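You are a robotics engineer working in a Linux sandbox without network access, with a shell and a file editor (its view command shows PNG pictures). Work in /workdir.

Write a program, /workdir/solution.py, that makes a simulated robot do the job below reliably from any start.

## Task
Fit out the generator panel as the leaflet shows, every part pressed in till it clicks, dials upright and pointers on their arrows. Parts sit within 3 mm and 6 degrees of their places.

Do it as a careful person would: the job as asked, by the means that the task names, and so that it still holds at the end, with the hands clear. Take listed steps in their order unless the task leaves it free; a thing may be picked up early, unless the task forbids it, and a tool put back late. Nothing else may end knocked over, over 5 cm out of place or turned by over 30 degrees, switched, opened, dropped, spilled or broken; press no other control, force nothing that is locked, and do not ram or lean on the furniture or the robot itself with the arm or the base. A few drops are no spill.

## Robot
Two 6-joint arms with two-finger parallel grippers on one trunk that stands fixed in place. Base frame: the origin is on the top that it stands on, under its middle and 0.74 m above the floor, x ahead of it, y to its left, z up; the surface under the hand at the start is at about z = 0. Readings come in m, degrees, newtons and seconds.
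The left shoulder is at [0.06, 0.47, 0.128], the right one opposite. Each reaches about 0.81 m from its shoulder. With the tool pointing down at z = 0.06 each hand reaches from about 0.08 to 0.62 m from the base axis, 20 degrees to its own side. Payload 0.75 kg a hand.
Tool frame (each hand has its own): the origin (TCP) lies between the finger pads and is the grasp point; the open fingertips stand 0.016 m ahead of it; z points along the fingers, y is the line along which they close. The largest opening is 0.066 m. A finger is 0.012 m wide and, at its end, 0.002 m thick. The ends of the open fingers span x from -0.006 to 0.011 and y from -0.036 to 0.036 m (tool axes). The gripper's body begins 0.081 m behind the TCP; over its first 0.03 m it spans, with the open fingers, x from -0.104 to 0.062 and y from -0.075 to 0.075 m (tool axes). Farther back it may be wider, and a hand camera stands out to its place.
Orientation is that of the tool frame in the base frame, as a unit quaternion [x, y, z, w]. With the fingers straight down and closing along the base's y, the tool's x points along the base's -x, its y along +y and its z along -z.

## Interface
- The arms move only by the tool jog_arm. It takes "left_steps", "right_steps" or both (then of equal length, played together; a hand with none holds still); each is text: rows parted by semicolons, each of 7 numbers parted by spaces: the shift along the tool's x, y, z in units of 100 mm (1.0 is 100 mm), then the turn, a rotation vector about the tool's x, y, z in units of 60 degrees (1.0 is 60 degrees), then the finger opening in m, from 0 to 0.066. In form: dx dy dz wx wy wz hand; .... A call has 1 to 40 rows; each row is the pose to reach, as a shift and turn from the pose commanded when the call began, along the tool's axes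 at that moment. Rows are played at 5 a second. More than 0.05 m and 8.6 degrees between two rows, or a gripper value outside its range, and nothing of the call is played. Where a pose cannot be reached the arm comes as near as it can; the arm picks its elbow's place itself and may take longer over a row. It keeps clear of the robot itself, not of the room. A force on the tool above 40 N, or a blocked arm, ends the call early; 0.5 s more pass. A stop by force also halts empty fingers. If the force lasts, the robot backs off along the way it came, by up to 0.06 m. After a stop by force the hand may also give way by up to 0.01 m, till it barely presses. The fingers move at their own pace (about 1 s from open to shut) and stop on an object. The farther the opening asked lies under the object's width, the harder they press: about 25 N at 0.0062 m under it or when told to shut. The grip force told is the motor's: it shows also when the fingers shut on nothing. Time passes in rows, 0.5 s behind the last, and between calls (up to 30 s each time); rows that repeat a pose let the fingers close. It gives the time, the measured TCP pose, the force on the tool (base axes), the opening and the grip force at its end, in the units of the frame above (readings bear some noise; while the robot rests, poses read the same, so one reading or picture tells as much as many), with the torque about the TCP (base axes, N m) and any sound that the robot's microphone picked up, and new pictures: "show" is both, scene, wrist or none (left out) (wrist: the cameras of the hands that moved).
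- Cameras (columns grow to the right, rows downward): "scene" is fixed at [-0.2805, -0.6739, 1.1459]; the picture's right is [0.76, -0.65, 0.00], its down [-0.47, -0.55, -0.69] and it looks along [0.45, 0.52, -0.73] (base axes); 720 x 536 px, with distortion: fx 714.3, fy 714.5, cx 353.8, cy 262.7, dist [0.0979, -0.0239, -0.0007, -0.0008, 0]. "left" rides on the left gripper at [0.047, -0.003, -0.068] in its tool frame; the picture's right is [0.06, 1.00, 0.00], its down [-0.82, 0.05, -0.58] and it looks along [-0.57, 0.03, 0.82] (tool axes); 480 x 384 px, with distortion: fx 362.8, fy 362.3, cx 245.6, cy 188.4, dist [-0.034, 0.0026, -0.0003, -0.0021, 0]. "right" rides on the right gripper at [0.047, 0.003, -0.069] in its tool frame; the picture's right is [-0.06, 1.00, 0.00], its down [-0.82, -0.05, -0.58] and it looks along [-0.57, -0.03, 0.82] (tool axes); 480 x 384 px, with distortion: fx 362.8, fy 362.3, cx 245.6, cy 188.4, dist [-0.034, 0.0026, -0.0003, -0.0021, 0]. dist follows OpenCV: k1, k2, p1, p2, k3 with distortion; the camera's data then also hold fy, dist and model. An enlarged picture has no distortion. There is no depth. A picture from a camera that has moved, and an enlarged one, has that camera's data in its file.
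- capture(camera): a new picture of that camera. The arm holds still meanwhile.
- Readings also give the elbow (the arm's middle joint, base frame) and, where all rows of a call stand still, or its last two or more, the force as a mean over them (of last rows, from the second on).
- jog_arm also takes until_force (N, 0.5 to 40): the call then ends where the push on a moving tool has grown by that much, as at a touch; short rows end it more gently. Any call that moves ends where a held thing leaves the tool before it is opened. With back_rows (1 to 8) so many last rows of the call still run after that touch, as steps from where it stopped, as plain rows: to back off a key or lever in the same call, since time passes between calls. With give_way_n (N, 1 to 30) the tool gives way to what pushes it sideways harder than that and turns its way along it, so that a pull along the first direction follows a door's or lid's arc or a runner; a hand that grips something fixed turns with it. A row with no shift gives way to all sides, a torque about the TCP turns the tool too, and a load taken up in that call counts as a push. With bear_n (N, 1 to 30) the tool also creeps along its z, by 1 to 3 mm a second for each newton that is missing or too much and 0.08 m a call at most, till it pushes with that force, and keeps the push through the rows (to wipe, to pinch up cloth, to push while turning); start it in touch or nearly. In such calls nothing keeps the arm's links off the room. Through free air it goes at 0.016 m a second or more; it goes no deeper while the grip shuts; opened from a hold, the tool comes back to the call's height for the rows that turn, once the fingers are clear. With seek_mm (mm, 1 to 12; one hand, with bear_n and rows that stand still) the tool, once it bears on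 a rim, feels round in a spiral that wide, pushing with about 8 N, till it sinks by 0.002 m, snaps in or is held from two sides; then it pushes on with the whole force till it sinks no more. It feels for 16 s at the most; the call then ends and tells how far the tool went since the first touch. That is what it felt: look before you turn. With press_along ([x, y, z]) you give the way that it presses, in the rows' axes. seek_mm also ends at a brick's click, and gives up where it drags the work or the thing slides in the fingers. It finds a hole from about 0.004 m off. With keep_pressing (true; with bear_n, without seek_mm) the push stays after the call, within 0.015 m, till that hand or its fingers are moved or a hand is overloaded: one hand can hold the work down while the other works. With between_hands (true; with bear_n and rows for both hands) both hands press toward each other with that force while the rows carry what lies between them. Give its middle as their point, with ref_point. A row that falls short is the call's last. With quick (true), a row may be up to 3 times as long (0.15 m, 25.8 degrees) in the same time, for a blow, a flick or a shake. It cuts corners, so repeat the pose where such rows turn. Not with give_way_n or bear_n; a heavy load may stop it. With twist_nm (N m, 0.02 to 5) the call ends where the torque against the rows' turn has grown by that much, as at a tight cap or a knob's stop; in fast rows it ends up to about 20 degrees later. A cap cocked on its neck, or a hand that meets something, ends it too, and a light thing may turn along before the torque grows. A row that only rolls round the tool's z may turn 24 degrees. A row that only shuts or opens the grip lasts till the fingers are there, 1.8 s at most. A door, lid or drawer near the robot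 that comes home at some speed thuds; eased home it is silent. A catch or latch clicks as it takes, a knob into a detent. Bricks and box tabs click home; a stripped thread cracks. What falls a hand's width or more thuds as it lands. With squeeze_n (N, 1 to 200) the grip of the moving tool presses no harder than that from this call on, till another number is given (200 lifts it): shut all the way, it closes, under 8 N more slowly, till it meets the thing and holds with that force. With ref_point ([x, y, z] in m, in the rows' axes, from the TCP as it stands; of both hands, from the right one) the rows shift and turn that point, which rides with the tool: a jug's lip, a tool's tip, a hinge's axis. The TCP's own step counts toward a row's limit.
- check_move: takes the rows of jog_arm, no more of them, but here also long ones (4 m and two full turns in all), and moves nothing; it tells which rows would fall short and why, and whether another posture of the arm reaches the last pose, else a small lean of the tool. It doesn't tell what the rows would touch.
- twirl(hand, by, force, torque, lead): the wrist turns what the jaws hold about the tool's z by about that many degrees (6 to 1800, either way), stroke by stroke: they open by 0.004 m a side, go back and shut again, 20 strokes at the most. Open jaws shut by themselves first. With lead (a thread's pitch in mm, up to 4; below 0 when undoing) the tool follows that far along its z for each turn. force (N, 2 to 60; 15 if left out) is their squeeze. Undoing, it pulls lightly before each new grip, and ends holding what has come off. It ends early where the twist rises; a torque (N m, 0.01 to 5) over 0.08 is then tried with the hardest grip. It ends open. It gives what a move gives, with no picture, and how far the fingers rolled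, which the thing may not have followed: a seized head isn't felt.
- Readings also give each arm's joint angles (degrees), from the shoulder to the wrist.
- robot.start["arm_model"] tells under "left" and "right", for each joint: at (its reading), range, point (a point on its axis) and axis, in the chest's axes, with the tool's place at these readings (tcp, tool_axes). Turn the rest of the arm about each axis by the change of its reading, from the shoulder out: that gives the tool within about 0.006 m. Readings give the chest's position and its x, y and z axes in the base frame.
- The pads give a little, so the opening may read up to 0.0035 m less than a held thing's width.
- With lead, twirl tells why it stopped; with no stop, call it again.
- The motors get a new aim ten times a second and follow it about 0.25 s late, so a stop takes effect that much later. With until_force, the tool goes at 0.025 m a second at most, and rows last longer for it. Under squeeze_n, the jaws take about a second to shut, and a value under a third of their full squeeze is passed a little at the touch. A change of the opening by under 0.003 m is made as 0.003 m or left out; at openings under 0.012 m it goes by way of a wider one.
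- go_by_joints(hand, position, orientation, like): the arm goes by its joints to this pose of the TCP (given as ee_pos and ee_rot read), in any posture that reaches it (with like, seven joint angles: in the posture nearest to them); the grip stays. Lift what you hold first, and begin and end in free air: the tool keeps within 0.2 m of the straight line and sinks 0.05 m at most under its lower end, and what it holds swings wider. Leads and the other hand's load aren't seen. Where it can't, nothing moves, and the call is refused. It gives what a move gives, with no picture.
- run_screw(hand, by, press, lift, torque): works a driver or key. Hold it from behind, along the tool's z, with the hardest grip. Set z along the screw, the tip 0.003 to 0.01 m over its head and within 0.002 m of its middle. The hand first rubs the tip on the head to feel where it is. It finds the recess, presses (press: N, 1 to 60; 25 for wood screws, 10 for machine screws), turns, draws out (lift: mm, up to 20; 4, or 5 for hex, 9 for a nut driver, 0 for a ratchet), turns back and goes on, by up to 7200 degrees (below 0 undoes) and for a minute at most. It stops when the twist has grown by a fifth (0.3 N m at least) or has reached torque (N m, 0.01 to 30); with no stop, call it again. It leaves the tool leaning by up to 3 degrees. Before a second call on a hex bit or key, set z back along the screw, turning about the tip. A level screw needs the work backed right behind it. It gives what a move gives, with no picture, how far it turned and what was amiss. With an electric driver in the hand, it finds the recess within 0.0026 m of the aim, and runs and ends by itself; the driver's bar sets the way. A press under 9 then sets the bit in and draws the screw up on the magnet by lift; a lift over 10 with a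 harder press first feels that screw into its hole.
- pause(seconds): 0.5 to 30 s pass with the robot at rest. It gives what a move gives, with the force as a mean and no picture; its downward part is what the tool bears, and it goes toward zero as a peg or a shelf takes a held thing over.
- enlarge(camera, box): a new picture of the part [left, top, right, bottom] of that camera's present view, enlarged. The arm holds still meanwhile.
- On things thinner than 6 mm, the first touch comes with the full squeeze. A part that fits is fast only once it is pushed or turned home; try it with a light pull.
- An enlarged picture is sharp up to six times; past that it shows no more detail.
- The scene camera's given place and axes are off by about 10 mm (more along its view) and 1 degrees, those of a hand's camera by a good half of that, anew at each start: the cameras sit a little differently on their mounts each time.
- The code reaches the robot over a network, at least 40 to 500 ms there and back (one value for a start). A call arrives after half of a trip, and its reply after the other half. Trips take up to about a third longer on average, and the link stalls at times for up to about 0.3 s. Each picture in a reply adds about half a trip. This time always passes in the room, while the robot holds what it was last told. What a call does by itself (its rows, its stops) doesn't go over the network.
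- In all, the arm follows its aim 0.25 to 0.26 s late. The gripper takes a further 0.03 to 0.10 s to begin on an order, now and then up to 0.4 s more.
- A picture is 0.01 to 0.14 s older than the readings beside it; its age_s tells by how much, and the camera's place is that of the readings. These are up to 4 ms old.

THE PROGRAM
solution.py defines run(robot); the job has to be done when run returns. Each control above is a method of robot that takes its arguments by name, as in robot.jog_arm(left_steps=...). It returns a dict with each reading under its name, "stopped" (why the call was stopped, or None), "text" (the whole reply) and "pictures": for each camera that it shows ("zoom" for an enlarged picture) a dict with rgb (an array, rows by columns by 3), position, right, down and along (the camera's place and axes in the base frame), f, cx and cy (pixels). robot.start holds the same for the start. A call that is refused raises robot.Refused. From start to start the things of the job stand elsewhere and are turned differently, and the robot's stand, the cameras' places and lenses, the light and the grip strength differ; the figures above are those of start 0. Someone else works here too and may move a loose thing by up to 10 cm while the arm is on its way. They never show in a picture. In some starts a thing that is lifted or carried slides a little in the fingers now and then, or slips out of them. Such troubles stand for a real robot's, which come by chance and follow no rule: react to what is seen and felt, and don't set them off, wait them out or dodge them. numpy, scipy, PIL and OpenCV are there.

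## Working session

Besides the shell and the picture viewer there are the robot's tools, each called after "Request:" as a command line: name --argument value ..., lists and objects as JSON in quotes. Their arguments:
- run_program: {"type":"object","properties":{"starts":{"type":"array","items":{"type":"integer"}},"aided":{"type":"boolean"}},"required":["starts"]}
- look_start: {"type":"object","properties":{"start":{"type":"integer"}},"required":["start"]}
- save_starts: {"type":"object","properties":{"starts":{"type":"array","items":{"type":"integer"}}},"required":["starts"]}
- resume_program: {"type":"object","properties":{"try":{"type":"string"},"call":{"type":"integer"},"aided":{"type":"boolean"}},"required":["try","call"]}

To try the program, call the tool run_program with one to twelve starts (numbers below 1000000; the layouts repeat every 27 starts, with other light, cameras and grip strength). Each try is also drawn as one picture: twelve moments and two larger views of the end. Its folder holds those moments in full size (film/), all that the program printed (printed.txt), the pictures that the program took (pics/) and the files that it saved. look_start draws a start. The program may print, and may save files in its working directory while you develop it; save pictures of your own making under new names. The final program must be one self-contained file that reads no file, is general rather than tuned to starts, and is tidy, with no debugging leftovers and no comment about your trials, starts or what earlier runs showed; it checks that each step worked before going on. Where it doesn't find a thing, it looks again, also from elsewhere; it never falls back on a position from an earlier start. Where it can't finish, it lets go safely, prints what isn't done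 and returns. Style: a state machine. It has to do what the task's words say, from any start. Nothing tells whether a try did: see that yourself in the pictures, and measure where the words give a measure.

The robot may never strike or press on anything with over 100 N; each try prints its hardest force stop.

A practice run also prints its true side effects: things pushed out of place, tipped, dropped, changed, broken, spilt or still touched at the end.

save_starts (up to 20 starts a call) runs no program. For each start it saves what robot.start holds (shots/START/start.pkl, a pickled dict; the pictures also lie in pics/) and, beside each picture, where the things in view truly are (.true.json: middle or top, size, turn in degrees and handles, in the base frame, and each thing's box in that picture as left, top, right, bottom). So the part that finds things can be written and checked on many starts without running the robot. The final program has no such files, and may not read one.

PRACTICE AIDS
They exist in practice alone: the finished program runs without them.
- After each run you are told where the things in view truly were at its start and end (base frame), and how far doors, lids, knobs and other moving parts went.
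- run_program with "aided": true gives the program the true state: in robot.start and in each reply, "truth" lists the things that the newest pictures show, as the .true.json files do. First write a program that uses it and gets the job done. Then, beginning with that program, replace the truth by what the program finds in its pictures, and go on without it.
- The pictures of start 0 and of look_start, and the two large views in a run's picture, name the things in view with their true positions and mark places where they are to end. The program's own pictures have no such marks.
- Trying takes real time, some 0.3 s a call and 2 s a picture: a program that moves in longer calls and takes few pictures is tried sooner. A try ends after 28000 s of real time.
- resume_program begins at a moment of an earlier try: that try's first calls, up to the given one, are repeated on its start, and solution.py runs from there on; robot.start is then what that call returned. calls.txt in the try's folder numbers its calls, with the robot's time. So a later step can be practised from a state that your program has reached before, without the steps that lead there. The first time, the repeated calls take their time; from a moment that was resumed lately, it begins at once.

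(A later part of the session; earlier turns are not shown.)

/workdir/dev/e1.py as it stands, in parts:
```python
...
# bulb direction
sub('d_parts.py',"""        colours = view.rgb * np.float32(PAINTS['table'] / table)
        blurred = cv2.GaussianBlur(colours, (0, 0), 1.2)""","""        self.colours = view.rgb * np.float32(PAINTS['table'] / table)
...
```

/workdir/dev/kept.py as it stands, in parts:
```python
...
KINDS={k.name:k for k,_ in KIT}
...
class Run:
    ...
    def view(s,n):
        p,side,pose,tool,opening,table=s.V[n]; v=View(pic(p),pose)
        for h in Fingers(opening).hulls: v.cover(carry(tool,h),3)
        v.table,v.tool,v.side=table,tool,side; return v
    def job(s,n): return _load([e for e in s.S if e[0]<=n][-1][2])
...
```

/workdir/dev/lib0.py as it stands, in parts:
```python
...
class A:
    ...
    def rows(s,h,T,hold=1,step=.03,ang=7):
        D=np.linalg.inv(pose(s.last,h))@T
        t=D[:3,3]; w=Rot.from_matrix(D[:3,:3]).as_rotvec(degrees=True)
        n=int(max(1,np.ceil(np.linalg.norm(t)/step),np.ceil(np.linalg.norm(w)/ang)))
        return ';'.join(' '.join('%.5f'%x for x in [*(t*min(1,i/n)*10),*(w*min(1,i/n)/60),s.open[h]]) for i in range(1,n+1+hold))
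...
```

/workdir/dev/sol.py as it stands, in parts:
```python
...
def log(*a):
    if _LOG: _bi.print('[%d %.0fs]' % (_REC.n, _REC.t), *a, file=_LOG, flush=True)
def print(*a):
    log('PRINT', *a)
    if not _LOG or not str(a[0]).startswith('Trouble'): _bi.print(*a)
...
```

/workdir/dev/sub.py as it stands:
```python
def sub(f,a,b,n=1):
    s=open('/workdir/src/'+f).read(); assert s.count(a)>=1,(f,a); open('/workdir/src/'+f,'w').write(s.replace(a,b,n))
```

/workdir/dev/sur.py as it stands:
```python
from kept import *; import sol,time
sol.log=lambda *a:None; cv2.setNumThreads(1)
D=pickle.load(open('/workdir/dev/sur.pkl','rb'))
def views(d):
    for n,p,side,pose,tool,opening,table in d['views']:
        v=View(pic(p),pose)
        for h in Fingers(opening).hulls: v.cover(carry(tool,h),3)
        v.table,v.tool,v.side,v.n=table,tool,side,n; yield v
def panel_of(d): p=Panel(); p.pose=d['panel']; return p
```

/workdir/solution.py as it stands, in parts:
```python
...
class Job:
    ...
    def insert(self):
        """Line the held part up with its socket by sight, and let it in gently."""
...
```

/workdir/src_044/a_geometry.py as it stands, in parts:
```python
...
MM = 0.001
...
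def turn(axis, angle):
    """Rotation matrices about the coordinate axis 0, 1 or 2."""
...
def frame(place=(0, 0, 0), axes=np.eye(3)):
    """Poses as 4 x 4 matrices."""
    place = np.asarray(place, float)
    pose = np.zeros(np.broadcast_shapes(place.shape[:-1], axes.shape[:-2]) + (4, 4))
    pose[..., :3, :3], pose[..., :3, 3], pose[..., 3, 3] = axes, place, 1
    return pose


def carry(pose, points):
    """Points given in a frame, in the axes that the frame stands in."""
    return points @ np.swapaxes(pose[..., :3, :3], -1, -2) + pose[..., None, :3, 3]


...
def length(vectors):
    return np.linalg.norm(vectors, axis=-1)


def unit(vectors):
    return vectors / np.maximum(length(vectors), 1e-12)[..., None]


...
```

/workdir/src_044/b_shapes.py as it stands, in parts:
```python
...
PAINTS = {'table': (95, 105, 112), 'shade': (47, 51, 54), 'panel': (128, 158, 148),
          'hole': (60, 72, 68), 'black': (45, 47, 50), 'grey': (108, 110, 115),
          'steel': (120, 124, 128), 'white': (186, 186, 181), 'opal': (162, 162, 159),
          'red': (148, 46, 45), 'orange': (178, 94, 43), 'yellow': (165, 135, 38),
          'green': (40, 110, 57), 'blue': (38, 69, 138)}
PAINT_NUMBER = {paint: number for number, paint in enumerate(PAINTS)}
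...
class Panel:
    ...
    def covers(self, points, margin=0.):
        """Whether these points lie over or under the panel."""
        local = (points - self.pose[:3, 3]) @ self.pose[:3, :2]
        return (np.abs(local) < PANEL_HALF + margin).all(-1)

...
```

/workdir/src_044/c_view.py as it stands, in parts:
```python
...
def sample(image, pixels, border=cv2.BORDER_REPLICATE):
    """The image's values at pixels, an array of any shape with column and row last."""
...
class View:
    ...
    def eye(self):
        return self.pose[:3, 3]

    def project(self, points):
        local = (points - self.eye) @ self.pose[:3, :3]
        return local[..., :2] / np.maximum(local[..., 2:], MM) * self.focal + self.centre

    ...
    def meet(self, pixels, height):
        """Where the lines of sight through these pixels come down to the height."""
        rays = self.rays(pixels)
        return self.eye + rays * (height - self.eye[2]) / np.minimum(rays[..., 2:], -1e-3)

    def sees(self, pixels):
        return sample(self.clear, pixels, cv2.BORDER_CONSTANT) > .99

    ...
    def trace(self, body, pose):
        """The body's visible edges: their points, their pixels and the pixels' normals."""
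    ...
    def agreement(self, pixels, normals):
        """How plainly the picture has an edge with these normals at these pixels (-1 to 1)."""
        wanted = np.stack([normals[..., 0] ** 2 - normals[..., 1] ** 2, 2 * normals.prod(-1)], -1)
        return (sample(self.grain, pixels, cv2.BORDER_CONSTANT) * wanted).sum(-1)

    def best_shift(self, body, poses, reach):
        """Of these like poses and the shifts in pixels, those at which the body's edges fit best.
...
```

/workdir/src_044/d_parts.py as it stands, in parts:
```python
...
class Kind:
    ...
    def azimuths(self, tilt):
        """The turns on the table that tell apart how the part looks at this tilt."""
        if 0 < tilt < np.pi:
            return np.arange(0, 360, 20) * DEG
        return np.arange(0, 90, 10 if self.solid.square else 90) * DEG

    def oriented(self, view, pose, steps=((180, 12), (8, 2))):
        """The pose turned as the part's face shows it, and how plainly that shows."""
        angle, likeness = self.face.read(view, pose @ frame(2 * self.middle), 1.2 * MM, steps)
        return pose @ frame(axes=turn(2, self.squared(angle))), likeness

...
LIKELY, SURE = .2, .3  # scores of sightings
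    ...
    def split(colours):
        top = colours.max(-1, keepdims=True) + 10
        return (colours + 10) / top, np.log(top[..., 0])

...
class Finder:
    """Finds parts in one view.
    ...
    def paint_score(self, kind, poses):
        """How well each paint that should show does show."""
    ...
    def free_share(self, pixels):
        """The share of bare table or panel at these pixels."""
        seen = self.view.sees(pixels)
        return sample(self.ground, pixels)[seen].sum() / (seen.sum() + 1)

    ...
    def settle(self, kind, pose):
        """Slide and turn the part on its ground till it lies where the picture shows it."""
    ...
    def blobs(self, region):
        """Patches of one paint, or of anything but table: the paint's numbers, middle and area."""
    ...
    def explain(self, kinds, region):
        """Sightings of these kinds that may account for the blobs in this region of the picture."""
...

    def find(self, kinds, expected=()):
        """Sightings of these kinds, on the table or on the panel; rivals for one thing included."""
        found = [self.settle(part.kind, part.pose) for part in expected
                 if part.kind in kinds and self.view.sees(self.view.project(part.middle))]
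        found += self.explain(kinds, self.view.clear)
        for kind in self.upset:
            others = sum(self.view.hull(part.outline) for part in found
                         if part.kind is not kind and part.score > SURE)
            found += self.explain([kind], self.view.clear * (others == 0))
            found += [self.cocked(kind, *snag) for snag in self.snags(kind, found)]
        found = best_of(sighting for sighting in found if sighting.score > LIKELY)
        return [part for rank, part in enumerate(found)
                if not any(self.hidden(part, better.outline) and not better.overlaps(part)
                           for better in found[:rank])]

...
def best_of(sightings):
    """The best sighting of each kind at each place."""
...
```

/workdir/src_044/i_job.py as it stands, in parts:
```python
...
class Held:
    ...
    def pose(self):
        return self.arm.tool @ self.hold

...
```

```bash
cd /workdir && python3 dev/build.py "dict(steps=0, until=600)" && sed -n 1,200p src/i_job.py
```

```text
2541 lines
from h_scene import *  # build: drop


# ------------------------------------------------------------------- the job

MOST_TROUBLES, MOST_STATES, MOST_PUSHES = 14, 150, 4  # for one part
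HOVER = 36 * MM  # how far the hand first stays off its goal
HOVER_SHARES = np.c_[[1, 1.3, 1.6, 2, .7]]  # of that distance, in the order in which they are tried
DIP = 7 * MM  # how far a part is let into its socket to see that it enters
PRESS_FORCES = np.array([12, 18])  # N
STRAIGHT = .65  # the share of its edges that a part shows in place when it is in its socket
# For each try at entering a socket: the aim's offset along x and y, and how wide to stir, in mm.
ENTRIES = np.array([(0, 0, 2.5), (0, 0, 3.5), (1, 0, 4), (-.5, .9, 4), (-.5, -.9, 5)]) * MM


class Step:
    """One part to fit, and what has been tried for it."""

    def __init__(self, kind, place):
        self.kind, self.seat = kind, frame((*np.multiply(place, MM), kind.seat))
        self.troubles, self.states, self.pushes, self.turns = 0, 0, 0, 0
        self.last_place, self.search = None, None

    def __str__(self):
        x, y = self.seat[:2, 3] / MM
        return f'the {self.kind.name} at ({x:.0f}, {y:.0f}) mm on the panel'


class Held:
    """A part in the fingers, and how it sits there."""

    def __init__(self, arm, kind, pose):
        """Measure the part that stood at this pose till the fingers just now shut on it."""
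        self.arm, self.kind, self.spin = arm, kind, 0.
        view, tool = arm.look(), arm.tool
        middle, closing, axis = carry(pose, kind.middle)[0], tool[:3, 1], pose[:3, 2]
        along = closing * (closing @ axis)
        axes = aligned(pose[:3, :3], 2, unit(max(along, axis - along, key=length)))
        middle = middle + closing * (closing @ (tool[:3, 3] - middle))
        pose = frame(middle - axes @ kind.middle, axes)
        shift = view.best_shift(kind.solid, pose[None], (4, 10))[2]
        start = view.shifted(pose, carry(tool, PINCH)[0], shift)
        seen, _, share = view.fit(kind.solid, start, doubt((1.5, 1, 1), (.5, .5, 1)), (3, 3, 2, 2),
                                  tool[:3, :3], prior=pose)
        log('grip', 'share %.2f' % share, change_to(inverse(tool) @ seen, inverse(tool) @ pose) / doubt(1, 1), 'opening %.1f' % (arm.opening / MM))  # dev
        pose = seen if share > .35 else pose
        keep('grip', view, kind, pose)  # dev
        self.imprint = Imprint(view, kind.solid, pose)
        self.settle(inverse(tool) @ pose)

    def settle(self, imprinted):
        """Take this as the imprint's pose in the tool frame."""
        self.imprinted = imprinted
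        radius = np.hypot(self.kind.solid.radius, self.kind.middle[2])
        self.arm.load = np.c_[carry(imprinted, self.kind.middle), radius]

    @property
    def hold(self):
        """The part's pose in the tool frame."""
        return self.imprinted @ frame(axes=turn(2, self.spin))

    @property
    def pose(self):
        return self.arm.tool @ self.hold

    def is_gripped(self):
        return self.arm.opening > self.arm.grip + 2.5 * MM

    def follow(self, view):
        """Take in any slide. Tells whether it is still known how the part sits."""
        if not self.is_gripped():
            raise Trouble(f'the {self.kind.name} is no longer in the fingers')
        if len(self.imprint.marks[0]) < 24:
            return True
        imprinted, closeness = self.imprint.follow(view, self.arm.tool, self.imprinted, PINCH)
        log('hold', len(self.imprint.marks[0]), 'share %.2f' % closeness, change_to(imprinted, self.imprinted) / doubt(1, 1), 'opening %.1f' % (self.arm.opening / MM))  # dev
        keep('hold', view, self.kind, self.arm.tool @ imprinted)  # dev
        if closeness > .3:
            self.settle(imprinted)
        return closeness > .3

    def read_face(self, view):
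        """Take in which way the dial or the pointer points."""
        top = self.pose @ frame(2 * self.kind.middle)
        angle, likeness = self.kind.face.read(view, top, 1.5 * MM, ((180, 6), (4, .5)))
        log('face %.2f' % likeness, 'turned %.1f' % (angle / DEG))  # dev
        if likeness > .45:
            self.spin += self.kind.squared(angle)
        return likeness > .45


class Job:
    """The state machine. Each state is a method that returns the next state, or None at the end."""

    def __init__(self, robot):
        self.bench = Bench(robot)
        self.faults = Trouble, robot.Refused, ValueError  # the last where a search has no options
        self.steps, self.undone, self.prepared = [Step(*entry) for entry in KIT], [], False
        self.part = None  # the sighting of the part in work, while it is at rest
        self.leg = None  # how it is grasped and where it goes
        self.held = None  # how it sits in the fingers
        self.seen = None  # the panel's pose as the hand over the socket last saw it
        self.clicks = 0  # how many clicks had been heard when this step began

    @property
    def step(self):
        return self.steps[0]

    @property
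    def arm(self):
        return self.bench.arm

    def run(self, state):
        """Go from state to state; any trouble leads to `recover`, too much of it to `give_up`."""
        while state:
            checkpoint(self, state)  # dev
            try:
                state = state()
            except self.faults as trouble:
                print(f'Trouble: {trouble}')
                if not self.steps:
                    break
                self.step.troubles += 1
                state = self.recover
            if state and self.steps:
                self.step.states += 1
                if self.step.troubles > MOST_TROUBLES or self.step.states > MOST_STATES:
                    state = self.give_up
        for step in self.undone + self.steps:
            print(f'Not done: {step}')

    # States

    def prepare(self):
        """Find the panel, learn the arms' errors on it, and survey the table."""
        bench, records = self.bench, []
        bench.find_panel()
        for side in SHOULDER:
            bench.calibrate(side, records)
        for _ in bench.sweep(bench.table_spots(), 2.5):
            pass
        bench.on_table = [part.middle[:2] for part in bench.parts() if part.score > SURE]
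        self.prepared = True
        return self.choose

    def choose(self):
        """Settle on the part for the leaflet's next step."""
        if not self.steps:
            return self.finish
        self.part = self.candidate(self.step.last_place)
        return self.examine if self.part else self.search

    def search(self):
        """Look for the part, first where it was last and then farther off."""
        step = self.step
        if step.search is None:
            step.search = self.bench.sweeps(step.last_place)
        for _ in step.search:
            if self.candidate(step.last_place):
                return self.choose
        step.search = None
        self.bench.upset[step.kind] = self.bench.upset.get(step.kind, LOW_ODDS) + MORE_ODDS
        step.troubles += 3
        raise Trouble(f'the {step.kind.name} was not found')

    def examine(self):
        """Look at the part from close by, till two views agree on what it is and how it lies."""
        bench, step, earlier = self.bench, self.step, self.part
        views = bench.views(bench.room(), [earlier.middle], (.16, .2), (-5, 10, 25, 40))
        for view in itertools.islice(views, 4):
            bench.forget(earlier)
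            found = bench.study(view, [earlier])[0]
            part = self.candidate(earlier.middle)
            if part not in found:
                continue
            if part.agrees_with(earlier) and part.score + min(earlier.score, SURE) > 1.8 * SURE:
                self.part, step.last_place, step.search = part, part.middle, None
                return self.verify if self.is_in_socket(part) else self.pick
            if length(part.middle - earlier.middle) > 40 * MM:
                break
            earlier = part
        bench.forget(earlier)
        if self.part.score > SURE:
            step.last_place = self.part.middle
        return self.choose

    def pick(self):
        """Grasp the part in the way that leads to its socket soonest, and lift it."""
        bench, part, kind = self.bench, self.part, self.step.kind
        room, whole = bench.room(without=part), bench.room()
        leg = self.leg = self.planner(room).first_leg(part.pose)
        log('leg', kind.name, (part.middle / MM).round(), round(part.pose[2, 2], 2), leg.side, 'lean %.0f' % (np.arctan2(leg.grasp[2, 0], -leg.grasp[2, 2]) / DEG), 'roll %.0f' % (np.arcsin(leg.grasp[2, 1]) / DEG), 'w %.0f+%.0f' % (leg.width / MM, leg.spare / MM), 'gap %.1f' % (room.clearance(leg.side, joints_for(leg.side, leg.grasp), min(.066, leg.width + leg.spare)) / MM), leg.landing.spot, leg.landing.axis)  # dev
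        bench.use(whole, leg.side)
        arm, closing = self.arm, leg.grasp[:3, 1]
        arm.grip = min(leg.width + leg.spare, WIDE_OPEN)
        back, camera_is_low = unit(UP - closing[2] * closing), leg.grasp[2, 0] < -.3
        ways = [unit(back - leg.grasp[:3, 2]), .7 * back] if camera_is_low else HOVER_SHARES * back
        self.hover(room, leg.grasp, ways, whole)
        pose = self.confirm(arm.look(), part, camera_is_low)
        grasp = pose @ inverse(part.pose) @ leg.grasp
```

Request:
run_program --starts '[220,247]'

```text
start 220: the program ran to its end; ended at 283 s after 108 calls; force stops 0; side effects: none; picture: runs/045_start220/film.png
truly, at the start (base frame, m): generator panel middle [0.32, 0.11, 0.033], turned -90.0 degrees; square speed meter middle [0.524, 0.391, 0.02], turned -73.0 degrees; round oil gauge middle [0.434, -0.139, 0.02], turned -47.0 degrees; alarm buzzer middle [0.389, 0.34, 0.017], turned 52.0 degrees; red mushroom button middle [0.177, -0.13, 0.024], turned 102.0 degrees; panel bulb middle [0.31, 0.32, 0.007], turned -161.0 degrees; panel bulb middle [0.478, 0.04, 0.007], turned 143.0 degrees; panel bulb middle [0.142, 0.233, 0.007], turned 70.0 degrees; panel bulb middle [0.5, -0.231, 0.007], turned -167.0 degrees; white lamp lens middle [0.304, -0.196, 0.014], turned -70.0 degrees; green lamp lens middle [0.305, 0.417, 0.014], turned -30.0 degrees; orange lamp lens middle [0.508, -0.182, 0.014], turned -25.0 degrees; red lamp lens middle [0.233, 0.487, 0.014], turned -77.0 degrees; blue push button middle [0.1, 0.07, 0.013], turned -172.0 degrees; green push button middle [0.472, 0.299, 0.013], turned -94.0 degrees; red push button middle [0.351, -0.125, 0.013], turned -132.0 degrees
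truly, at the end (base frame, m): generator panel middle [0.32, 0.11, 0.033], turned -90.0 degrees; square speed meter middle [0.524, 0.391, 0.02], turned -73.0 degrees; round oil gauge middle [0.434, -0.139, 0.02], turned -47.0 degrees; alarm buzzer middle [0.389, 0.34, 0.017], turned 52.0 degrees; red mushroom button middle [0.177, -0.13, 0.024], turned 102.0 degrees; panel bulb middle [0.31, 0.32, 0.007], turned -161.0 degrees; panel bulb middle [0.478, 0.04, 0.007], turned 143.0 degrees; panel bulb middle [0.142, 0.233, 0.007], turned 70.0 degrees; panel bulb middle [0.5, -0.231, 0.007], turned -167.0 degrees; white lamp lens middle [0.304, -0.196, 0.014], turned -70.0 degrees; green lamp lens middle [0.305, 0.417, 0.014], turned -30.0 degrees; orange lamp lens middle [0.508, -0.182, 0.014], turned -25.0 degrees; red lamp lens middle [0.233, 0.487, 0.014], turned -77.0 degrees; blue push button middle [0.1, 0.07, 0.013], turned -172.0 degrees; green push button middle [0.472, 0.299, 0.013], turned -94.0 degrees; red push button middle [0.351, -0.125, 0.013], turned -132.0 degrees

start 247: the program ran to its end; ended at 257 s after 98 calls; force stops 0; side effects: none; picture: runs/045_start247/film.png
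truly, at the start (base frame, m): generator panel middle [0.32, 0.11, 0.033], turned -90.0 degrees; square speed meter middle [0.525, 0.391, 0.02], turned -73.0 degrees; round oil gauge middle [0.434, -0.14, 0.02], turned -47.0 degrees; alarm buzzer middle [0.389, 0.34, 0.017], turned 52.0 degrees; red mushroom button middle [0.177, -0.13, 0.024], turned 102.0 degrees; panel bulb middle [0.31, 0.32, 0.007], turned -161.0 degrees; panel bulb middle [0.479, 0.04, 0.007], turned 143.0 degrees; panel bulb middle [0.142, 0.233, 0.007], turned 70.0 degrees; panel bulb middle [0.5, -0.231, 0.007], turned -167.0 degrees; white lamp lens middle [0.304, -0.197, 0.014], turned -70.0 degrees; green lamp lens middle [0.305, 0.417, 0.014], turned -30.0 degrees; orange lamp lens middle [0.508, -0.182, 0.014], turned -25.0 degrees; red lamp lens middle [0.233, 0.487, 0.014], turned -77.0 degrees; blue push button middle [0.1, 0.07, 0.013], turned -172.0 degrees; green push button middle [0.473, 0.299, 0.013], turned -94.0 degrees; red push button middle [0.351, -0.125, 0.013], turned -132.0 degrees
truly, at the end (base frame, m): generator panel middle [0.32, 0.11, 0.033], turned -90.0 degrees; square speed meter middle [0.525, 0.391, 0.02], turned -73.0 degrees; round oil gauge middle [0.434, -0.14, 0.02], turned -47.0 degrees; alarm buzzer middle [0.389, 0.34, 0.017], turned 52.0 degrees; red mushroom button middle [0.177, -0.13, 0.024], turned 102.0 degrees; panel bulb middle [0.31, 0.32, 0.007], turned -161.0 degrees; panel bulb middle [0.479, 0.04, 0.007], turned 143.0 degrees; panel bulb middle [0.142, 0.233, 0.007], turned 70.0 degrees; panel bulb middle [0.5, -0.231, 0.007], turned -167.0 degrees; white lamp lens middle [0.304, -0.197, 0.014], turned -70.0 degrees; green lamp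 lens middle [0.305, 0.417, 0.014], turned -30.0 degrees; orange lamp lens middle [0.508, -0.182, 0.014], turned -25.0 degrees; red lamp lens middle [0.233, 0.487, 0.014], turned -77.0 degrees; blue push button middle [0.1, 0.07, 0.013], turned -172.0 degrees; green push button middle [0.473, 0.299, 0.013], turned -94.0 degrees; red push button middle [0.351, -0.125, 0.013], turned -132.0 degrees
```

```bash
cd /workdir && cp dev/final_044.py solution.py && grep -h "study" runs/045_start220/log.txt | grep -c grey; grep -h "study" runs/045_start247/log.txt | grep -c grey; cd dev && sed -n 1,40p t_sur.py; sed -n 1,50p kept.py; sed -n 1,60p ../src/c_view.py
```

```text
0
1
# replay the survey's study calls offline and compare with the truth
from kept import *; import os,json,time,sol
sol.log=lambda *a:None
def kind_of(name):
    w=name.split(); return KINDS[{'meter':'speed meter','gauge':'oil gauge','buzzer':'buzzer','bulb':'bulb'}.get(w[-1]) or ('mushroom button' if 'mush' in name else w[0]+' '+w[-1])]
def truth(st): return [(kind_of(t['name']),np.array(t['centre'])) for t in json.load(open(f'/workdir/shots/{st%27}/pics/000_scene.true.json'))['things'][1:]]
def replay(run):
    R=Run(run); n1=R.S[1][0]; job=R.job(n1); b=job.bench; b.sightings=[]; b.clutter=Clutter(); b.panel.__dict__.update({**Panel().__dict__,'pose':b.panel.pose})
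    ns=[int(l[1:].split()[0]) for l in open(run+'/log.txt') if ' study ' in l]; t0=time.time(); ns=[n for n in ns if n<=n1]
    for n in ns:
        v=R.view(n); b.arm=b.arms[v.side]; b.study(v)
    P=b.parts(); tr=truth(int(run.split('start')[1]))
    print(run,'%.1fs/view'%((time.time()-t0)/len(ns)),'missed',[(k.name,c) for k,c in tr if not any(p.kind is k and length(p.middle-c)<.015 for p in P)],
      'other',[(p.kind.name,round(float(p.score),2),(p.middle/MM).astype(int).tolist()) for p in b.sightings if not any(length(p.middle-c)<.015 for k,c in tr)])
    return job
if __name__=='__main__':
    for run in sys.argv[1:]: replay(run)
# kept.py run n1 n2 ... -> v/m.jpg : views with the fitted models
import sys; sys.path[:0]=['/workdir/dev']
from sol import *; from sol import _states,_load; from io_ import *; from draw import *; from mont import mont
from builtins import print
np.set_printoptions(suppress=True,precision=2,linewidth=200)
KINDS={k.name:k for k,_ in KIT}
def kept(run):
    f=open(run+'/keep.pkl','rb'); L=[]
    try:
        while 1: L.append(pickle.load(f))
    except EOFError: pass
    return L
class Run:
    def __init__(s,run):
        s.run=run; s.K=kept(run); V=[e for e in s.K if e[1]=='view']; P=sorted(glob.glob(run+'/pics/*_zoom.png'),key=lambda p:int(p.split('/')[-1].split('_')[0]))[-len(V):]
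        s.V={e[0]:(p,e[2],*e[3]) for e,p in zip(V,P)}; s.S=list(_states(run))
    def view(s,n):
        p,side,pose,tool,opening,table=s.V[n]; v=View(pic(p),pose)
        for h in Fingers(opening).hulls: v.cover(carry(tool,h),3)
        v.table,v.tool,v.side=table,tool,side; return v
    def job(s,n): return _load([e for e in s.S if e[0]<=n][-1][2])
    def draw(s,n,k=1.5,marks=True):
        v=s.view(n); im=img(v,k)
        for e in s.K:
            if e[0]==n and e[1]!='view' and marks: dots(im,v,s.job(n).bench.panel if e[2]=='panel' else KINDS[e[2]].solid,e[3],k,(0,255,255) if e[2]=='panel' else (0,0,255))
        return im
if __name__=='__main__':
    R=Run(sys.argv[1]); ns=list(map(int,sys.argv[2:])); c=2 if len(ns)<5 else 3; w=720 if c==2 else 480
    cv2.imwrite('/workdir/v/m.jpg',mont([R.draw(n,w/480) for n in ns],c,w,int(w*.8),ns),[cv2.IMWRITE_JPEG_QUALITY,90])
from b_shapes import *  # build: drop


# ------------------------------------------------------------------ pictures

# How many pixels far an edge is looked for, round by round, when a body is fitted to a picture.
WIDE_SEARCH = (14, 10, 7, 5, 4, 3, 2, 2)


def camera_pose(picture):
    axes = np.c_[picture['right'], picture['down'], picture['along']]
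    return frame(picture['position'], Rotation.from_matrix(axes).as_matrix())


def sample(image, pixels, border=cv2.BORDER_REPLICATE):
    """The image's values at pixels, an array of any shape with column and row last."""
    flat = np.clip(pixels.reshape(-1, 2), -1e4, 1e4).astype(np.float32)
    padded = np.zeros((len(flat) // 512 + 1, 512, 2), np.float32)
    padded.reshape(-1, 2)[:len(flat)] = flat
    values = cv2.remap(image, padded, None, cv2.INTER_LINEAR, borderMode=border)
    return values.reshape(-1, *image.shape[2:])[:len(flat)].reshape(
        pixels.shape[:-1] + image.shape[2:])


def disc(size):
    return cv2.getStructuringElement(cv2.MORPH_ELLIPSE, (size, size))


def opened(mask, size):
    """The mask without the bits into which no box of this size fits."""
    return cv2.morphologyEx(np.uint8(mask), cv2.MORPH_OPEN, np.ones(np.broadcast_to(size, 2)))


class View:
    """A picture without distortion, and the pose of the camera that took it."""

    def __init__(self, picture, pose):
        self.pose, self.focal = pose, picture['f']
        self.centre = np.array([picture['cx'], picture['cy']])
        self.rgb = cv2.GaussianBlur(picture['rgb'].astype(np.float32), (0, 0), .7)
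        self.clear = np.ones(self.rgb.shape[:2], np.float32)
        across, down = (cv2.Sobel(self.rgb, -1, *order, scale=1 / 8) for order in ((1, 0), (0, 1)))
        xx, yy, xy = (across * across).mean(2), (down * down).mean(2), (across * down).mean(2)
        scale = .7 * (xx + yy + cv2.GaussianBlur(xx + yy, (0, 0), 2.5)) + 5
        self.grain = cv2.GaussianBlur(np.dstack([xx - yy, 2 * xy]) / scale[..., None], (0, 0), .7)

    @property
    def eye(self):
        return self.pose[:3, 3]

    def project(self, points):
        local = (points - self.eye) @ self.pose[:3, :3]
        return local[..., :2] / np.maximum(local[..., 2:], MM) * self.focal + self.centre

    def rays(self, pixels):
        flat = (pixels - self.centre) / self.focal
        return np.concatenate([flat, np.ones_like(flat[..., :1])], -1) @ self.pose[:3, :3].T

    def meet(self, pixels, height):
        """Where the lines of sight through these pixels come down to the height."""
```

```bash
cd /workdir/dev && cat > t_grey.py <<'E'
from kept import *; import sol
sol.log=lambda *a:None
K=KINDS['grey knob']; ims=[]
for run in ['/workdir/runs/045_start220','/workdir/runs/045_start247']:
    R=Run(run); job=R.job(R.S[1][0]); b=job.bench
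    ns=[int(l[1:].split()[0]) for l in open(run+'/log.txt') if ' study ' in l]
    c=np.array([.457,.091,0])
    for n in ns:
        v=R.view(n); px=v.project(c+(0,0,.01))
        if not v.sees(px): continue
        F=Finder(v,v.table,b.panel)
        s=F.settle(K,frame(c)); pose=s.pose
        _, pixels, normals = v.trace(K.solid, pose)
        hull = cv2.convexHull(np.float32(v.project(carry(pose, K.solid.rims[0]))))[:, 0]
        outer = np.array([cv2.pointPolygonTest(hull, pixel, True) < 1 for pixel in pixels.tolist()])
        edges = np.average(v.agreement(pixels, normals), weights=1 + 2 * outer)
        halo = pixels[outer] + unit(pixels[outer] - hull.mean(0)) * (3 * MM * v.focal / length(pose[:3, 3] - v.eye))
        near=[(len(p)>1 and 'any' or list(PAINTS)[p[0]],int(a)) for p,q,a in F.blobs(v.clear) if length(q-px)<25]
        print(run[-3:],n,px.round(),'score %.2f paint %.2f edges %.2f halo %.2f'%(s.score,F.paint_score(K,pose),edges,F.free_share(halo)),'face %.2f'%K.oriented(v,pose)[1],'at',(s.middle/MM).round(),'col',sample(F.colours,v.project(carry(pose,np.array([[.005,-.004,.018],[-.005,-.004,.018]])))).mean(0).round(),near)
        x,y=px.astype(int); pad=lambda a:cv2.copyMakeBorder(a,60,60,60,60,cv2.BORDER_CONSTANT)[y:y+120,x:x+120]
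        rgb=np.clip(F.colours*1.3,0,255).astype('u1')[...,::-1]
        m=np.dstack([F.bare*255,(F.ground>0)*120,F.likeness[...,PAINT_NUMBER['grey']]]).astype('u1')
        ims.append(np.vstack([cv2.resize(pad(rgb),None,fx=2,fy=2),cv2.resize(pad(m),None,fx=2,fy=2)]))
cv2.imwrite('/workdir/v/m.jpg',np.hstack(ims[:7]))
E
python3 t_grey.py
```

```text
220 54 [181. 229.] score 0.37 paint 0.56 edges 0.59 halo 0.81 face 0.84 at [456.  91.   9.] col [ 98. 102. 107.] []
220 65 [199. 307.] score 0.35 paint 0.48 edges 0.62 halo 0.74 face 0.81 at [456.  91.   9.] col [ 94.  99. 103.] []
220 68 [113. 258.] score 0.33 paint 0.50 edges 0.48 halo 0.97 face 0.81 at [456.  91.   9.] col [134. 140. 146.] [('white', 211), ('opal', 576)]
220 88 [373. 280.] score 0.33 paint 0.52 edges 0.62 halo 0.68 face 0.85 at [456.  91.   9.] col [ 94.  99. 103.] []
220 97 [ 55. 373.] score 0.37 paint 0.61 edges 0.55 halo 0.97 face 0.77 at [455.  92.   9.] col [118. 124. 130.] [('opal', 122)]
220 101 [249. 189.] score 0.44 paint 0.68 edges 0.57 halo 0.90 face 0.86 at [456.  91.   9.] col [104. 109. 114.] []
247 44 [157. 172.] score 0.35 paint 0.55 edges 0.50 halo 0.97 face 0.82 at [454.  90.   9.] col [138. 144. 150.] [('white', 313), ('opal', 538)]
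247 54 [ 85. 325.] score 0.43 paint 0.59 edges 0.60 halo 0.92 face 0.83 at [453.  90.   9.] col [109. 114. 121.] []
247 75 [330.  97.] score 0.47 paint 0.62 edges 0.61 halo 0.92 face 0.86 at [452.  91.   9.] col [106. 110. 117.] []
247 89 [168.  41.] score 0.49 paint 0.64 edges 0.64 halo 0.93 face 0.91 at [454.  92.   9.] col [ 94.  98. 104.] [('any', 2506), ('black', 2506)]
```

View /workdir/v/m.jpg

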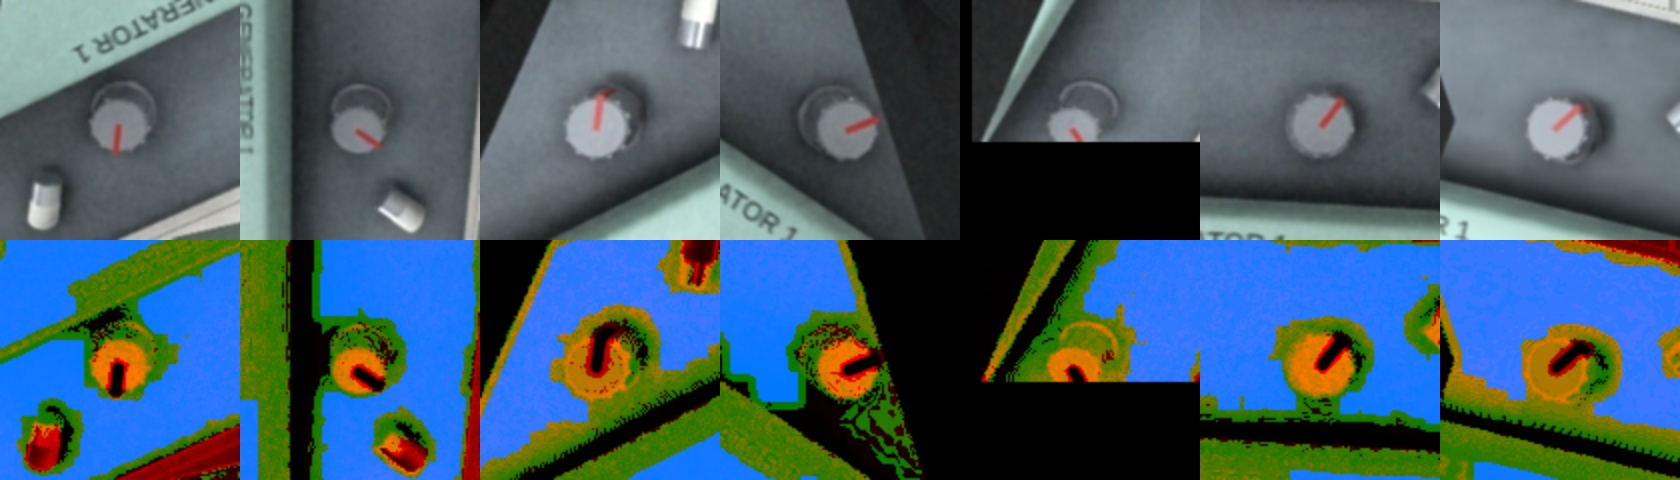

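```bash
cd /workdir && sed -n 60,234p src/c_view.py; grep -n "upset\|def candidate" -A0 src/i_job.py; grep -n "def candidate" -A16 src/i_job.py; grep -n "def lattice" -A8 src/a_geometry.py
```

```text
        """Where the lines of sight through these pixels come down to the height."""
        rays = self.rays(pixels)
        return self.eye + rays * (height - self.eye[2]) / np.minimum(rays[..., 2:], -1e-3)

    def sees(self, pixels):
        return sample(self.clear, pixels, cv2.BORDER_CONSTANT) > .99

    def hull(self, points):
        """A mask of what the convex body round these points covers."""
        mask = np.zeros(self.clear.shape, np.uint8)
        pixels = np.clip(self.project(points), -3e3, 3e3).round().astype(np.int32)
        return cv2.fillConvexPoly(mask, cv2.convexHull(pixels), 1)

    def cover(self, points, margin=4):
        """Leave out what the convex body round these points hides."""
        self.clear[cv2.dilate(self.hull(points), np.ones((2 * margin + 1,) * 2)) > 0] = 0

    def trace(self, body, pose):
        """The body's visible edges: their points, their pixels and the pixels' normals."""
        points, tangents = body.edges(carry(inverse(pose), self.eye)[0])
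        points = carry(pose, points)
        pixels = self.project(points)
        along = unit(self.project(points + .1 * MM * tangents @ pose[:3, :3].T) - pixels)
        seen = self.sees(pixels)
        return points[seen], pixels[seen], along[seen, ::-1] * (1, -1)

    def agreement(self, pixels, normals):
        """How plainly the picture has an edge with these normals at these pixels (-1 to 1)."""
        wanted = np.stack([normals[..., 0] ** 2 - normals[..., 1] ** 2, 2 * normals.prod(-1)], -1)
        return (sample(self.grain, pixels, cv2.BORDER_CONSTANT) * wanted).sum(-1)

    def best_shift(self, body, poses, reach):
        """Of these like poses and the shifts in pixels, those at which the body's edges fit best.

        Gives how well they fit (0 to 1), the pose and the shift.
        """
        points, tangents = body.edges(carry(inverse(poses[len(poses) // 2]), self.eye)[0])
        pixels = self.project(carry(poses, points))
        along = unit(self.project(carry(poses, points + .1 * MM * tangents)) - pixels)
        seen = self.sees(pixels)
        normals = along[..., ::-1] * (1, -1) * seen[..., None]
        stride = 1 + np.min(reach) // 12
        steps = [np.arange(-far, far + 1, stride) for far in np.broadcast_to(reach, 2)]
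        shifts = np.stack(np.meshgrid(*steps), -1).reshape(-1, 2)
        scores = self.agreement(pixels + shifts[:, None, None], normals).sum(2) / (seen.sum(1) + 5)
        shift, pose = np.unravel_index(scores.argmax(), scores.shape)
        return scores.max(), poses[pose], shifts[shift]

    def shifted(self, pose, point, shift):
        """The pose moved across the view so that its point shows so many pixels farther on."""
        depth = (point - self.eye) @ self.pose[:3, 2]
        return frame(self.pose[:3, :2] @ shift * depth / self.focal) @ pose

    def edge_offsets(self, pixels, normals, reach):
        """How far along its normal the picture's edge lies from each pixel, where there is one."""
        steps = np.arange(-reach - 1, reach + 1.1, .5)
        lines = pixels[:, None] + steps[:, None] * normals[:, None]
        aside = normals[:, None, ::-1] * (1, -1)
        colours = sum(sample(self.rgb, lines + k * aside) for k in (-1.5, 0, 1.5)) / 3
        slope = length(colours[:, 2:] - colours[:, :-2]) / np.sqrt(3)
        left, middle, right = slope[:, :-2], slope[:, 1:-1], slope[:, 2:]
        peaks = (middle >= left) & (middle > right) & (middle > 1.5)
        appeal = peaks * np.sqrt(middle) * np.exp(-(steps[2:-2] / reach) ** 2)
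        best = np.arange(len(pixels)), appeal.argmax(1)
        bend = np.minimum(left[best] - 2 * middle[best] + right[best], -1e-6)
        return steps[2:-2][best[1]] + (left[best] - right[best]) / (4 * bend), peaks[best]

    def fit(self, body, start, leeway, reaches=(4, 3, 2, 2), axes=np.eye(3), prior=None):
        """Move the body so that its edges lie on the picture's.

        `leeway` tells how far the prior pose may be off: three shifts and three turns along
        the axes. Gives the pose, its information matrix and the share of edges found.
        """
        spread = np.kron(np.eye(2), axes) / leeway
        belief, prior, pose = spread @ spread.T, start if prior is None else prior, start
        information, share = belief, 0.
        for reach in reaches:
            points, pixels, normals = self.trace(body, pose)
            if len(points) < 12:
                return pose, belief, 0.
            offsets, found = self.edge_offsets(pixels, normals, reach)
            pull = np.stack([((self.project(points + step) - pixels) * normals).sum(1)
                             for step in np.eye(3) * 1e-5], 1) / 1e-5
            jacobian = np.c_[pull, np.cross(points - pose[:3, 3], pull)]
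            change = np.zeros(6)
            for scale in np.geomspace(reach, reach / 4, 5):
                weights = 2 * found / (1 + ((offsets - jacobian @ change) / scale) ** 2) ** 2
                information = (jacobian.T * weights) @ jacobian + belief
                change = np.linalg.solve(information, jacobian.T @ (weights * offsets)
                                         + belief @ change_to(prior, pose))
            pose = nudged(pose, change)
            share = np.mean(found & (np.abs(offsets - jacobian @ change) < 1))
        return pose, information, share


class Imprint:
    """The edges that a held part shows just after the grip; they tell if it slides later on."""

    def __init__(self, view, solid, pose):
        points, pixels, normals = view.trace(solid, pose)
        offsets, found = view.edge_offsets(pixels, normals, 2)
        pixels = pixels + offsets[:, None] * normals
        found &= view.agreement(pixels, normals) > .3
        points = view.eye + view.rays(pixels) * ((points - view.eye) @ view.pose[:3, 2:3])
        along = normals[:, ::-1] * (1, -1) @ view.pose[:3, :2].T
        self.marks = carry(inverse(pose), points[found]), along[found] @ pose[:3, :3]

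    def edges(self, _eye):
        return self.marks

    def follow(self, view, tool, hold, pivot):
        """The part's pose in the tool frame now, and how closely its edges bear that out (0 to 1).

        A part may slide up or down between the pads, and tilt about the line between them.
        """
        def fit(start, cost):
            pose = view.fit(self, start, doubt(.5, (.5, 1.5, .5)), (2, 2, 2), tool[:3, :3])[0]
            offsets, found = view.edge_offsets(*view.trace(self, pose)[1:], 2)
            closeness = (found * np.exp(-(2 * offsets) ** 2)).sum() / max(len(found), 12)
            return closeness - cost, inverse(tool) @ pose, closeness

        fits = [fit(tool @ hold, 0)]
        if fits[0][0] < .65:
            slides = frame(np.arange(-12, 12, .5)[:, None] * MM * UP)
            for degrees in range(-28, 29, 4):
                poses = slides @ tool @ swung(hold, pivot, turn(1, degrees * DEG))
                _, pose, shift = view.best_shift(self, poses, (2, 3))
                start = view.shifted(pose, carry(tool, pivot)[0], shift)
                slide = abs(pose[2, 3] - poses[len(poses) // 2, 2, 3]) / MM
                fits.append(fit(start, .08 + .003 * abs(degrees) + .008 * slide))
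        return max(fits, key=lambda entry: entry[0])[1:]


def find_fingers(view, opening):
    """The tool's pose from the outline of its fingers, in a view that stands in the tool frame."""
    fingers, tries = Fingers(opening), []
    for depth in np.arange(-20, 21, 2.5) * MM:
        score, pose, shift = view.best_shift(fingers, frame(depth * view.pose[None, :3, 2]), 46)
        tip = carry(pose, Fingers.RIM[2] * (1, 0, 1))[0]
        tries.append((score, view.shifted(pose, tip, shift)))
    fits = [view.fit(fingers, pose, doubt(15, 1.5), (14, 10, 6, 4, 3, 2, 2))
            for _, pose in sorted(tries, key=lambda entry: -entry[0])[:5]]
    return max(fits, key=lambda fit: fit[2])


def lattice(half, cell):
    """A level grid of places that reaches so far along x and y."""
    x, y = (np.arange(-count, count + 1) * cell for count in np.round(half / cell).astype(int))
    return np.stack(np.broadcast_arrays(x, y[:, None], 0.), -1)


def match(view, sketch, cell, guess, span, turns):
    """The pose near the guess at which the picture looks most like the sketch, and how much."""
    grid = lattice((np.array(sketch.shape[1::-1]) // 2 + np.ceil(span / cell)) * cell, cell)
    best = 0, guess, 0.
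    for angle in turns:
        pose = guess @ frame(axes=turn(2, angle))
        pixels = view.project(grid @ pose[:3, :3].T + pose[:3, 3])
        flat, seen = sample(view.rgb, pixels), view.sees(pixels)
        if not seen.any():
            continue
        flat[~seen] = flat[seen].mean(0)
        likeness = np.maximum(cv2.matchTemplate(flat, sketch, cv2.TM_CCOEFF_NORMED), 0)
        _, score, _, corner = cv2.minMaxLoc(cv2.matchTemplate(flat, sketch, cv2.TM_CCOEFF)
                                            * np.sqrt(likeness))
        if score > best[0]:
            shift = (np.array(corner) - (np.array(likeness.shape[::-1]) - 1) / 2) * cell
            best = score, pose @ frame((*shift, 0)), likeness[corner[::-1]]
    return best[1:]


def match_panel(view, panel, guess, span, turns):
    """The panel's rough pose, within the span and these turns of the guess."""
    sketch = cv2.GaussianBlur(panel.sketch(lattice(PANEL_HALF + 15 * MM, 3 * MM)), (0, 0), .8)
    return match(view, sketch, 3 * MM, guess, span, turns)[0]
162:        self.bench.upset[step.kind] = self.bench.upset.get(step.kind, LOW_ODDS) + MORE_ODDS
--
202:        bench.upset[kind] = LOW_ODDS + MORE_ODDS
--
384:        self.clicks, self.bench.upset = self.bench.clicks, {}
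--
399:    def candidate(self, near):
399:    def candidate(self, near):
400-        """The most likely part of the kind in work; of several good ones, the nearest."""
401-        parts = [part for part in self.bench.parts() if part.kind is self.step.kind]
402-        return max(parts, default=None, key=lambda part: part.score + (
403-            0 if near is None else np.exp(-length((part.middle - near)[:2]) / .06)))
404-
405-    def planner(self, room):
406-        """A planner whose choices vary the more, the more has gone wrong in this step."""
407-        bench, step = self.bench, self.step
408-        return Planner(bench.arms, room, step.kind, bench.panel, bench.panel.pose @ step.seat,
409-                       bench.free_spots(room, step.kind),
410-                       lambda count: bench.dice.random(count) * (.1 + step.troubles))
411-
412-    def hover(self, room, tool, ways=HOVER_SHARES * UP, whole=None):
413-        """Go to the first free pose of those that lie these ways from the given one."""
414-        arm = self.arm
415-        joints, margins = arm.solve(frame(HOVER * np.array(ways)) @ tool)
```

```bash
cd /workdir/dev && cp sur.pkl sur_37.pkl && python3 mk_sur.py 2>&1 | cut -c1-900
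```

```text
48 [(0, 28, 18), (1, 29, 17), (2, 29, 18), (3, 27, 18), (4, 26, 18), (5, 29, 18), (6, 27, 18), (7, 29, 18), (8, 27, 18), (9, 26, 18), (10, 28, 17), (11, 26, 18), (12, 29, 18), (13, 25, 18), (14, 27, 18), (15, 29, 18), (16, 25, 18), (17, 26, 17), (18, 26, 18), (19, 26, 18), (20, 28, 18), (21, 22, 18), (22, 27, 18), (23, 28, 18), (25, 30, 18), (26, 27, 18), (27, 27, 18), (28, 29, 17), (29, 26, 18), (30, 28, 18), (31, 29, 18), (32, 26, 18), (33, 27, 18), (34, 26, 18), (35, 29, 18), (118, 29, 17), (124, 23, 18), (126, 27, 18), (127, 27, 18), (128, 28, 18), (129, 28, 18), (130, 28, 18), (131, 28, 18), (132, 27, 18), (133, 28, 18), (134, 29, 18), (220, 28, 18), (247, 27, 18)]
0 missed ['bulb']
2 missed ['bulb']
5 missed ['bulb']
7 missed ['bulb']
8 missed ['bulb']
9 missed ['bulb']
11 missed ['bulb']
12 missed ['bulb', 'bulb', 'white lens']
13 missed ['oil gauge', 'bulb', 'blue button']
16 missed ['bulb']
20 missed ['buzzer']
21 missed ['bulb', 'white lens']
22 missed ['buzzer']
23 missed ['blue button']
26 missed ['bulb']
27 missed ['bulb']
28 missed ['bulb']
29 missed ['bulb']
30 missed ['bulb']
34 missed ['bulb']
35 missed ['buzzer']
124 missed ['white lens']
126 missed ['bulb']
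128 missed ['bulb', 'grey knob']
132 missed ['bulb']
133 missed ['bulb']
220 missed ['bulb', 'grey knob']
247 missed ['bulb']
```

```bash
cd /workdir/dev && cat > t_comb.py <<'E'
from sur import *
from multiprocessing import Pool
import collections
def comb(self, kind, N=int(sys.argv[1]), keep=2):
    view=self.view
    reach=int(6*MM*view.focal/view.eye[2])
    pixels=np.mgrid[0:480:reach,0:384:reach].reshape(2,-1).T
    places=view.meet(pixels,kind.middle[2])*(1,1,0)
    places=places[(sample(self.bare,pixels)==0)&view.sees(pixels)&~self.panel.covers(places)]
    if not len(places): return []
    poses=frame(places); sc=self.paint_score(kind,poses)
    tries=[]
    for i in np.argsort(-sc)[:N]:
        if sc[i]<.25: break
        fit,pose,shift=view.best_shift(kind.solid,poses[i][None],reach//2+2)
        tries.append((fit*np.sqrt(sc[i]),i,shift))
    out=[]
    for f,i,shift in sorted(tries,key=lambda e:-e[0])[:keep]:
        if f>.2:
            pose=frame(view.meet(view.project(places[i])+shift,0))
            out.append(self.settle(kind,pose))
    return out
def one(d):
    panel=panel_of(d); rows=[]; T=0; n=0
    for v in views(d):
        F=Finder(v,v.table,panel)
        for name in ('grey knob','black knob','buzzer'):
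            K=KINDS[name]; c=[c for k,c in d['truth'] if k==name]
            t0=time.time(); C=[s for s in comb(F,K) if s.score>LIKELY]; T+=time.time()-t0; n+=1
            if c and v.sees(v.project(c[0])):
                best=lambda L:max([s.score for s in L if length((s.middle-c[0])[:2])<.012],default=0)
                rows.append((d['start'],v.n,name,'true',best(F.explain([K],v.clear)),best(C),F.settle(K,frame(c[0]*(1,1,0))).score))
            for s in best_of(C):
                e,other=min((length((s.middle-c)[:2]),k) for k,c in d['truth'])
                if not(e<.012 and other==name): rows.append((d['start'],v.n,name,other if e<.02 else 'stray',s.score,s.middle))
    return rows,T/n
if __name__=='__main__':
    sel=[d for d in D if d['start'] in map(int,sys.argv[2:])] or D
    R=Pool(2).map(one,sel,1); print('s per comb',np.mean([t for _,t in R])); rows=sum((r for r,_ in R),[]); pickle.dump(rows,open('/tmp/comb.pkl','wb'))
    for name in ('grey knob','black knob','buzzer'):
        A=np.array([r[4:] for r in rows if r[2]==name and r[3]=='true'])
        print(name,len(A),'blob',(A[:,0]>.2).sum(),'comb',(A[:,1]>.2).sum(),'either',(A[:,:2].max(1)>.2).sum(),'oracle',(A[:,2]>.2).sum())
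        o=collections.defaultdict(list)
        for r in rows:
            if r[2]==name and r[3]!='true': o[r[3]].append(r[4])
        print('   false',{k:(len(v),round(float(max(v)),2)) for k,v in o.items()})
E
time python3 t_comb.py 150 220 247 4 31 128 1 10 17 22 20
```

```text
s per comb 0.3583861262324928
grey knob 44 blob 20 comb 39 either 40 oracle 43
   false {}
black knob 51 blob 46 comb 41 either 48 oracle 50
   false {'buzzer': (1, 0.29), 'grey knob': (3, 0.21)}
buzzer 49 blob 25 comb 40 either 41 oracle 42
   false {}
real	3m27.304s
user	6m36.492s
sys	0m9.959s
```

```bash
cd /workdir && python3 - <<'E'
import sys; sys.path.insert(0,'/workdir/dev')
from sub import sub
sub('d_parts.py','''    def find(self, kinds, expected=()):''','''    def comb(self, kind):
        """Sightings of the part standing on the table, tried wherever the table is not bare.

        This finds a dull part whose blob has run together with a shadow or a neighbour.
        """
        view, upright = self.view, turn(2, kind.azimuths(0))
        pitch = int(6 * MM * view.focal / view.eye[2])
        pixels = np.argwhere((view.clear > self.bare)[::pitch, ::pitch])[:, ::-1] * pitch
        places = view.meet(pixels, kind.middle[2]) * (1, 1, 0)
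        places = places[~self.panel.covers(places)]
        scores, tries = self.paint_score(kind, frame(places)), []
        for index in np.argsort(-scores)[:min(150, (scores > .25).sum())]:
            fit, pose, shift = view.best_shift(
                kind.solid, frame(places[index], upright), pitch // 2 + 2)
            place = view.meet(view.project(places[index]) + shift, 0)
            tries.append((fit * np.sqrt(scores[index]), frame(place, pose[:3, :3])))
        return [self.settle(kind, pose)
                for fit, pose in sorted(tries, key=lambda entry: -entry[0])[:2] if fit > LIKELY]

    def find(self, kinds, expected=()):''')
sub('d_parts.py','''        found += self.explain(kinds, self.view.clear)
''','''        found += self.explain(kinds, self.view.clear)
        found += [part for kind in kinds if kind.face for part in self.comb(kind)]
''')
E
grep -n "^def frame" -A10 src/a_geometry.py; grep -n "def covers" -A5 src/b_shapes.py; python3 dev/build.py "dict()" && cp dev/final_044.py solution.py && cd dev && cat > t_time.py <<'E'
from sur import *
d=[d for d in D if d['start']==220][0]; panel=panel_of(d); import collections
T=collections.Counter(); n=0
for v in list(views(d))[::3]:
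    F=Finder(v,v.table,panel); n+=1
    t0=time.time(); list(F.explain(list(KINDS.values()),v.clear)); T['explain']+=time.time()-t0
    for k in KINDS.values():
        if k.face: t0=time.time(); c=F.comb(k); T[k.name]+=time.time()-t0; 
print({k:round(t/n,2) for k,t in T.items()})
F.bare[:]=1; print(F.comb(KINDS['buzzer']))
E
python3 t_time.py
```

```text
41:def frame(place=(0, 0, 0), axes=np.eye(3)):
42-    """Poses as 4 x 4 matrices."""
43-    place = np.asarray(place, float)
44-    pose = np.zeros(np.broadcast_shapes(place.shape[:-1], axes.shape[:-2]) + (4, 4))
45-    pose[..., :3, :3], pose[..., :3, 3], pose[..., 3, 3] = axes, place, 1
46-    return pose
47-
48-
49-def carry(pose, points):
50-    """Points given in a frame, in the axes that the frame stands in."""
51-    return points @ np.swapaxes(pose[..., :3, :3], -1, -2) + pose[..., None, :3, 3]
182:    def covers(self, points, margin=0.):
183-        """Whether these points lie over or under the panel."""
184-        local = (points - self.pose[:3, 3]) @ self.pose[:3, :2]
185-        return (np.abs(local) < PANEL_HALF + margin).all(-1)
186-
187-    def sketch(self, places):
2561 lines
{'explain': 1.44, 'speed meter': 0.82, 'oil gauge': 0.23, 'buzzer': 0.44, 'black knob': 0.32, 'grey knob': 0.34}Traceback (most recent call last):
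  File "/workdir/dev/t_time.py", line 10, in <module>
    F.bare[:]=1; print(F.comb(KINDS['buzzer']))
                       ~~~~~~^^^^^^^^^^^^^^^^^
  File "/workdir/dev/sol.py", line 1003, in comb
    scores, tries = self.paint_score(kind, frame(places)), []
                    ~~~~~~~~~~~~~~~~^^^^^^^^^^^^^^^^^^^^^
  File "/workdir/dev/sol.py", line 829, in paint_score
    points, areas = self.skin(kind, poses)
                    ~~~~~~~~~^^^^^^^^^^^^^
  File "/workdir/dev/sol.py", line 817, in skin
    outlooks = (toward[..., 0, :] @ OUTLOOKS.T).argmax(-1)
                ~~~~~~^^^^^^^^^^^
IndexError: index 0 is out of bounds for axis 1 with size 0
```

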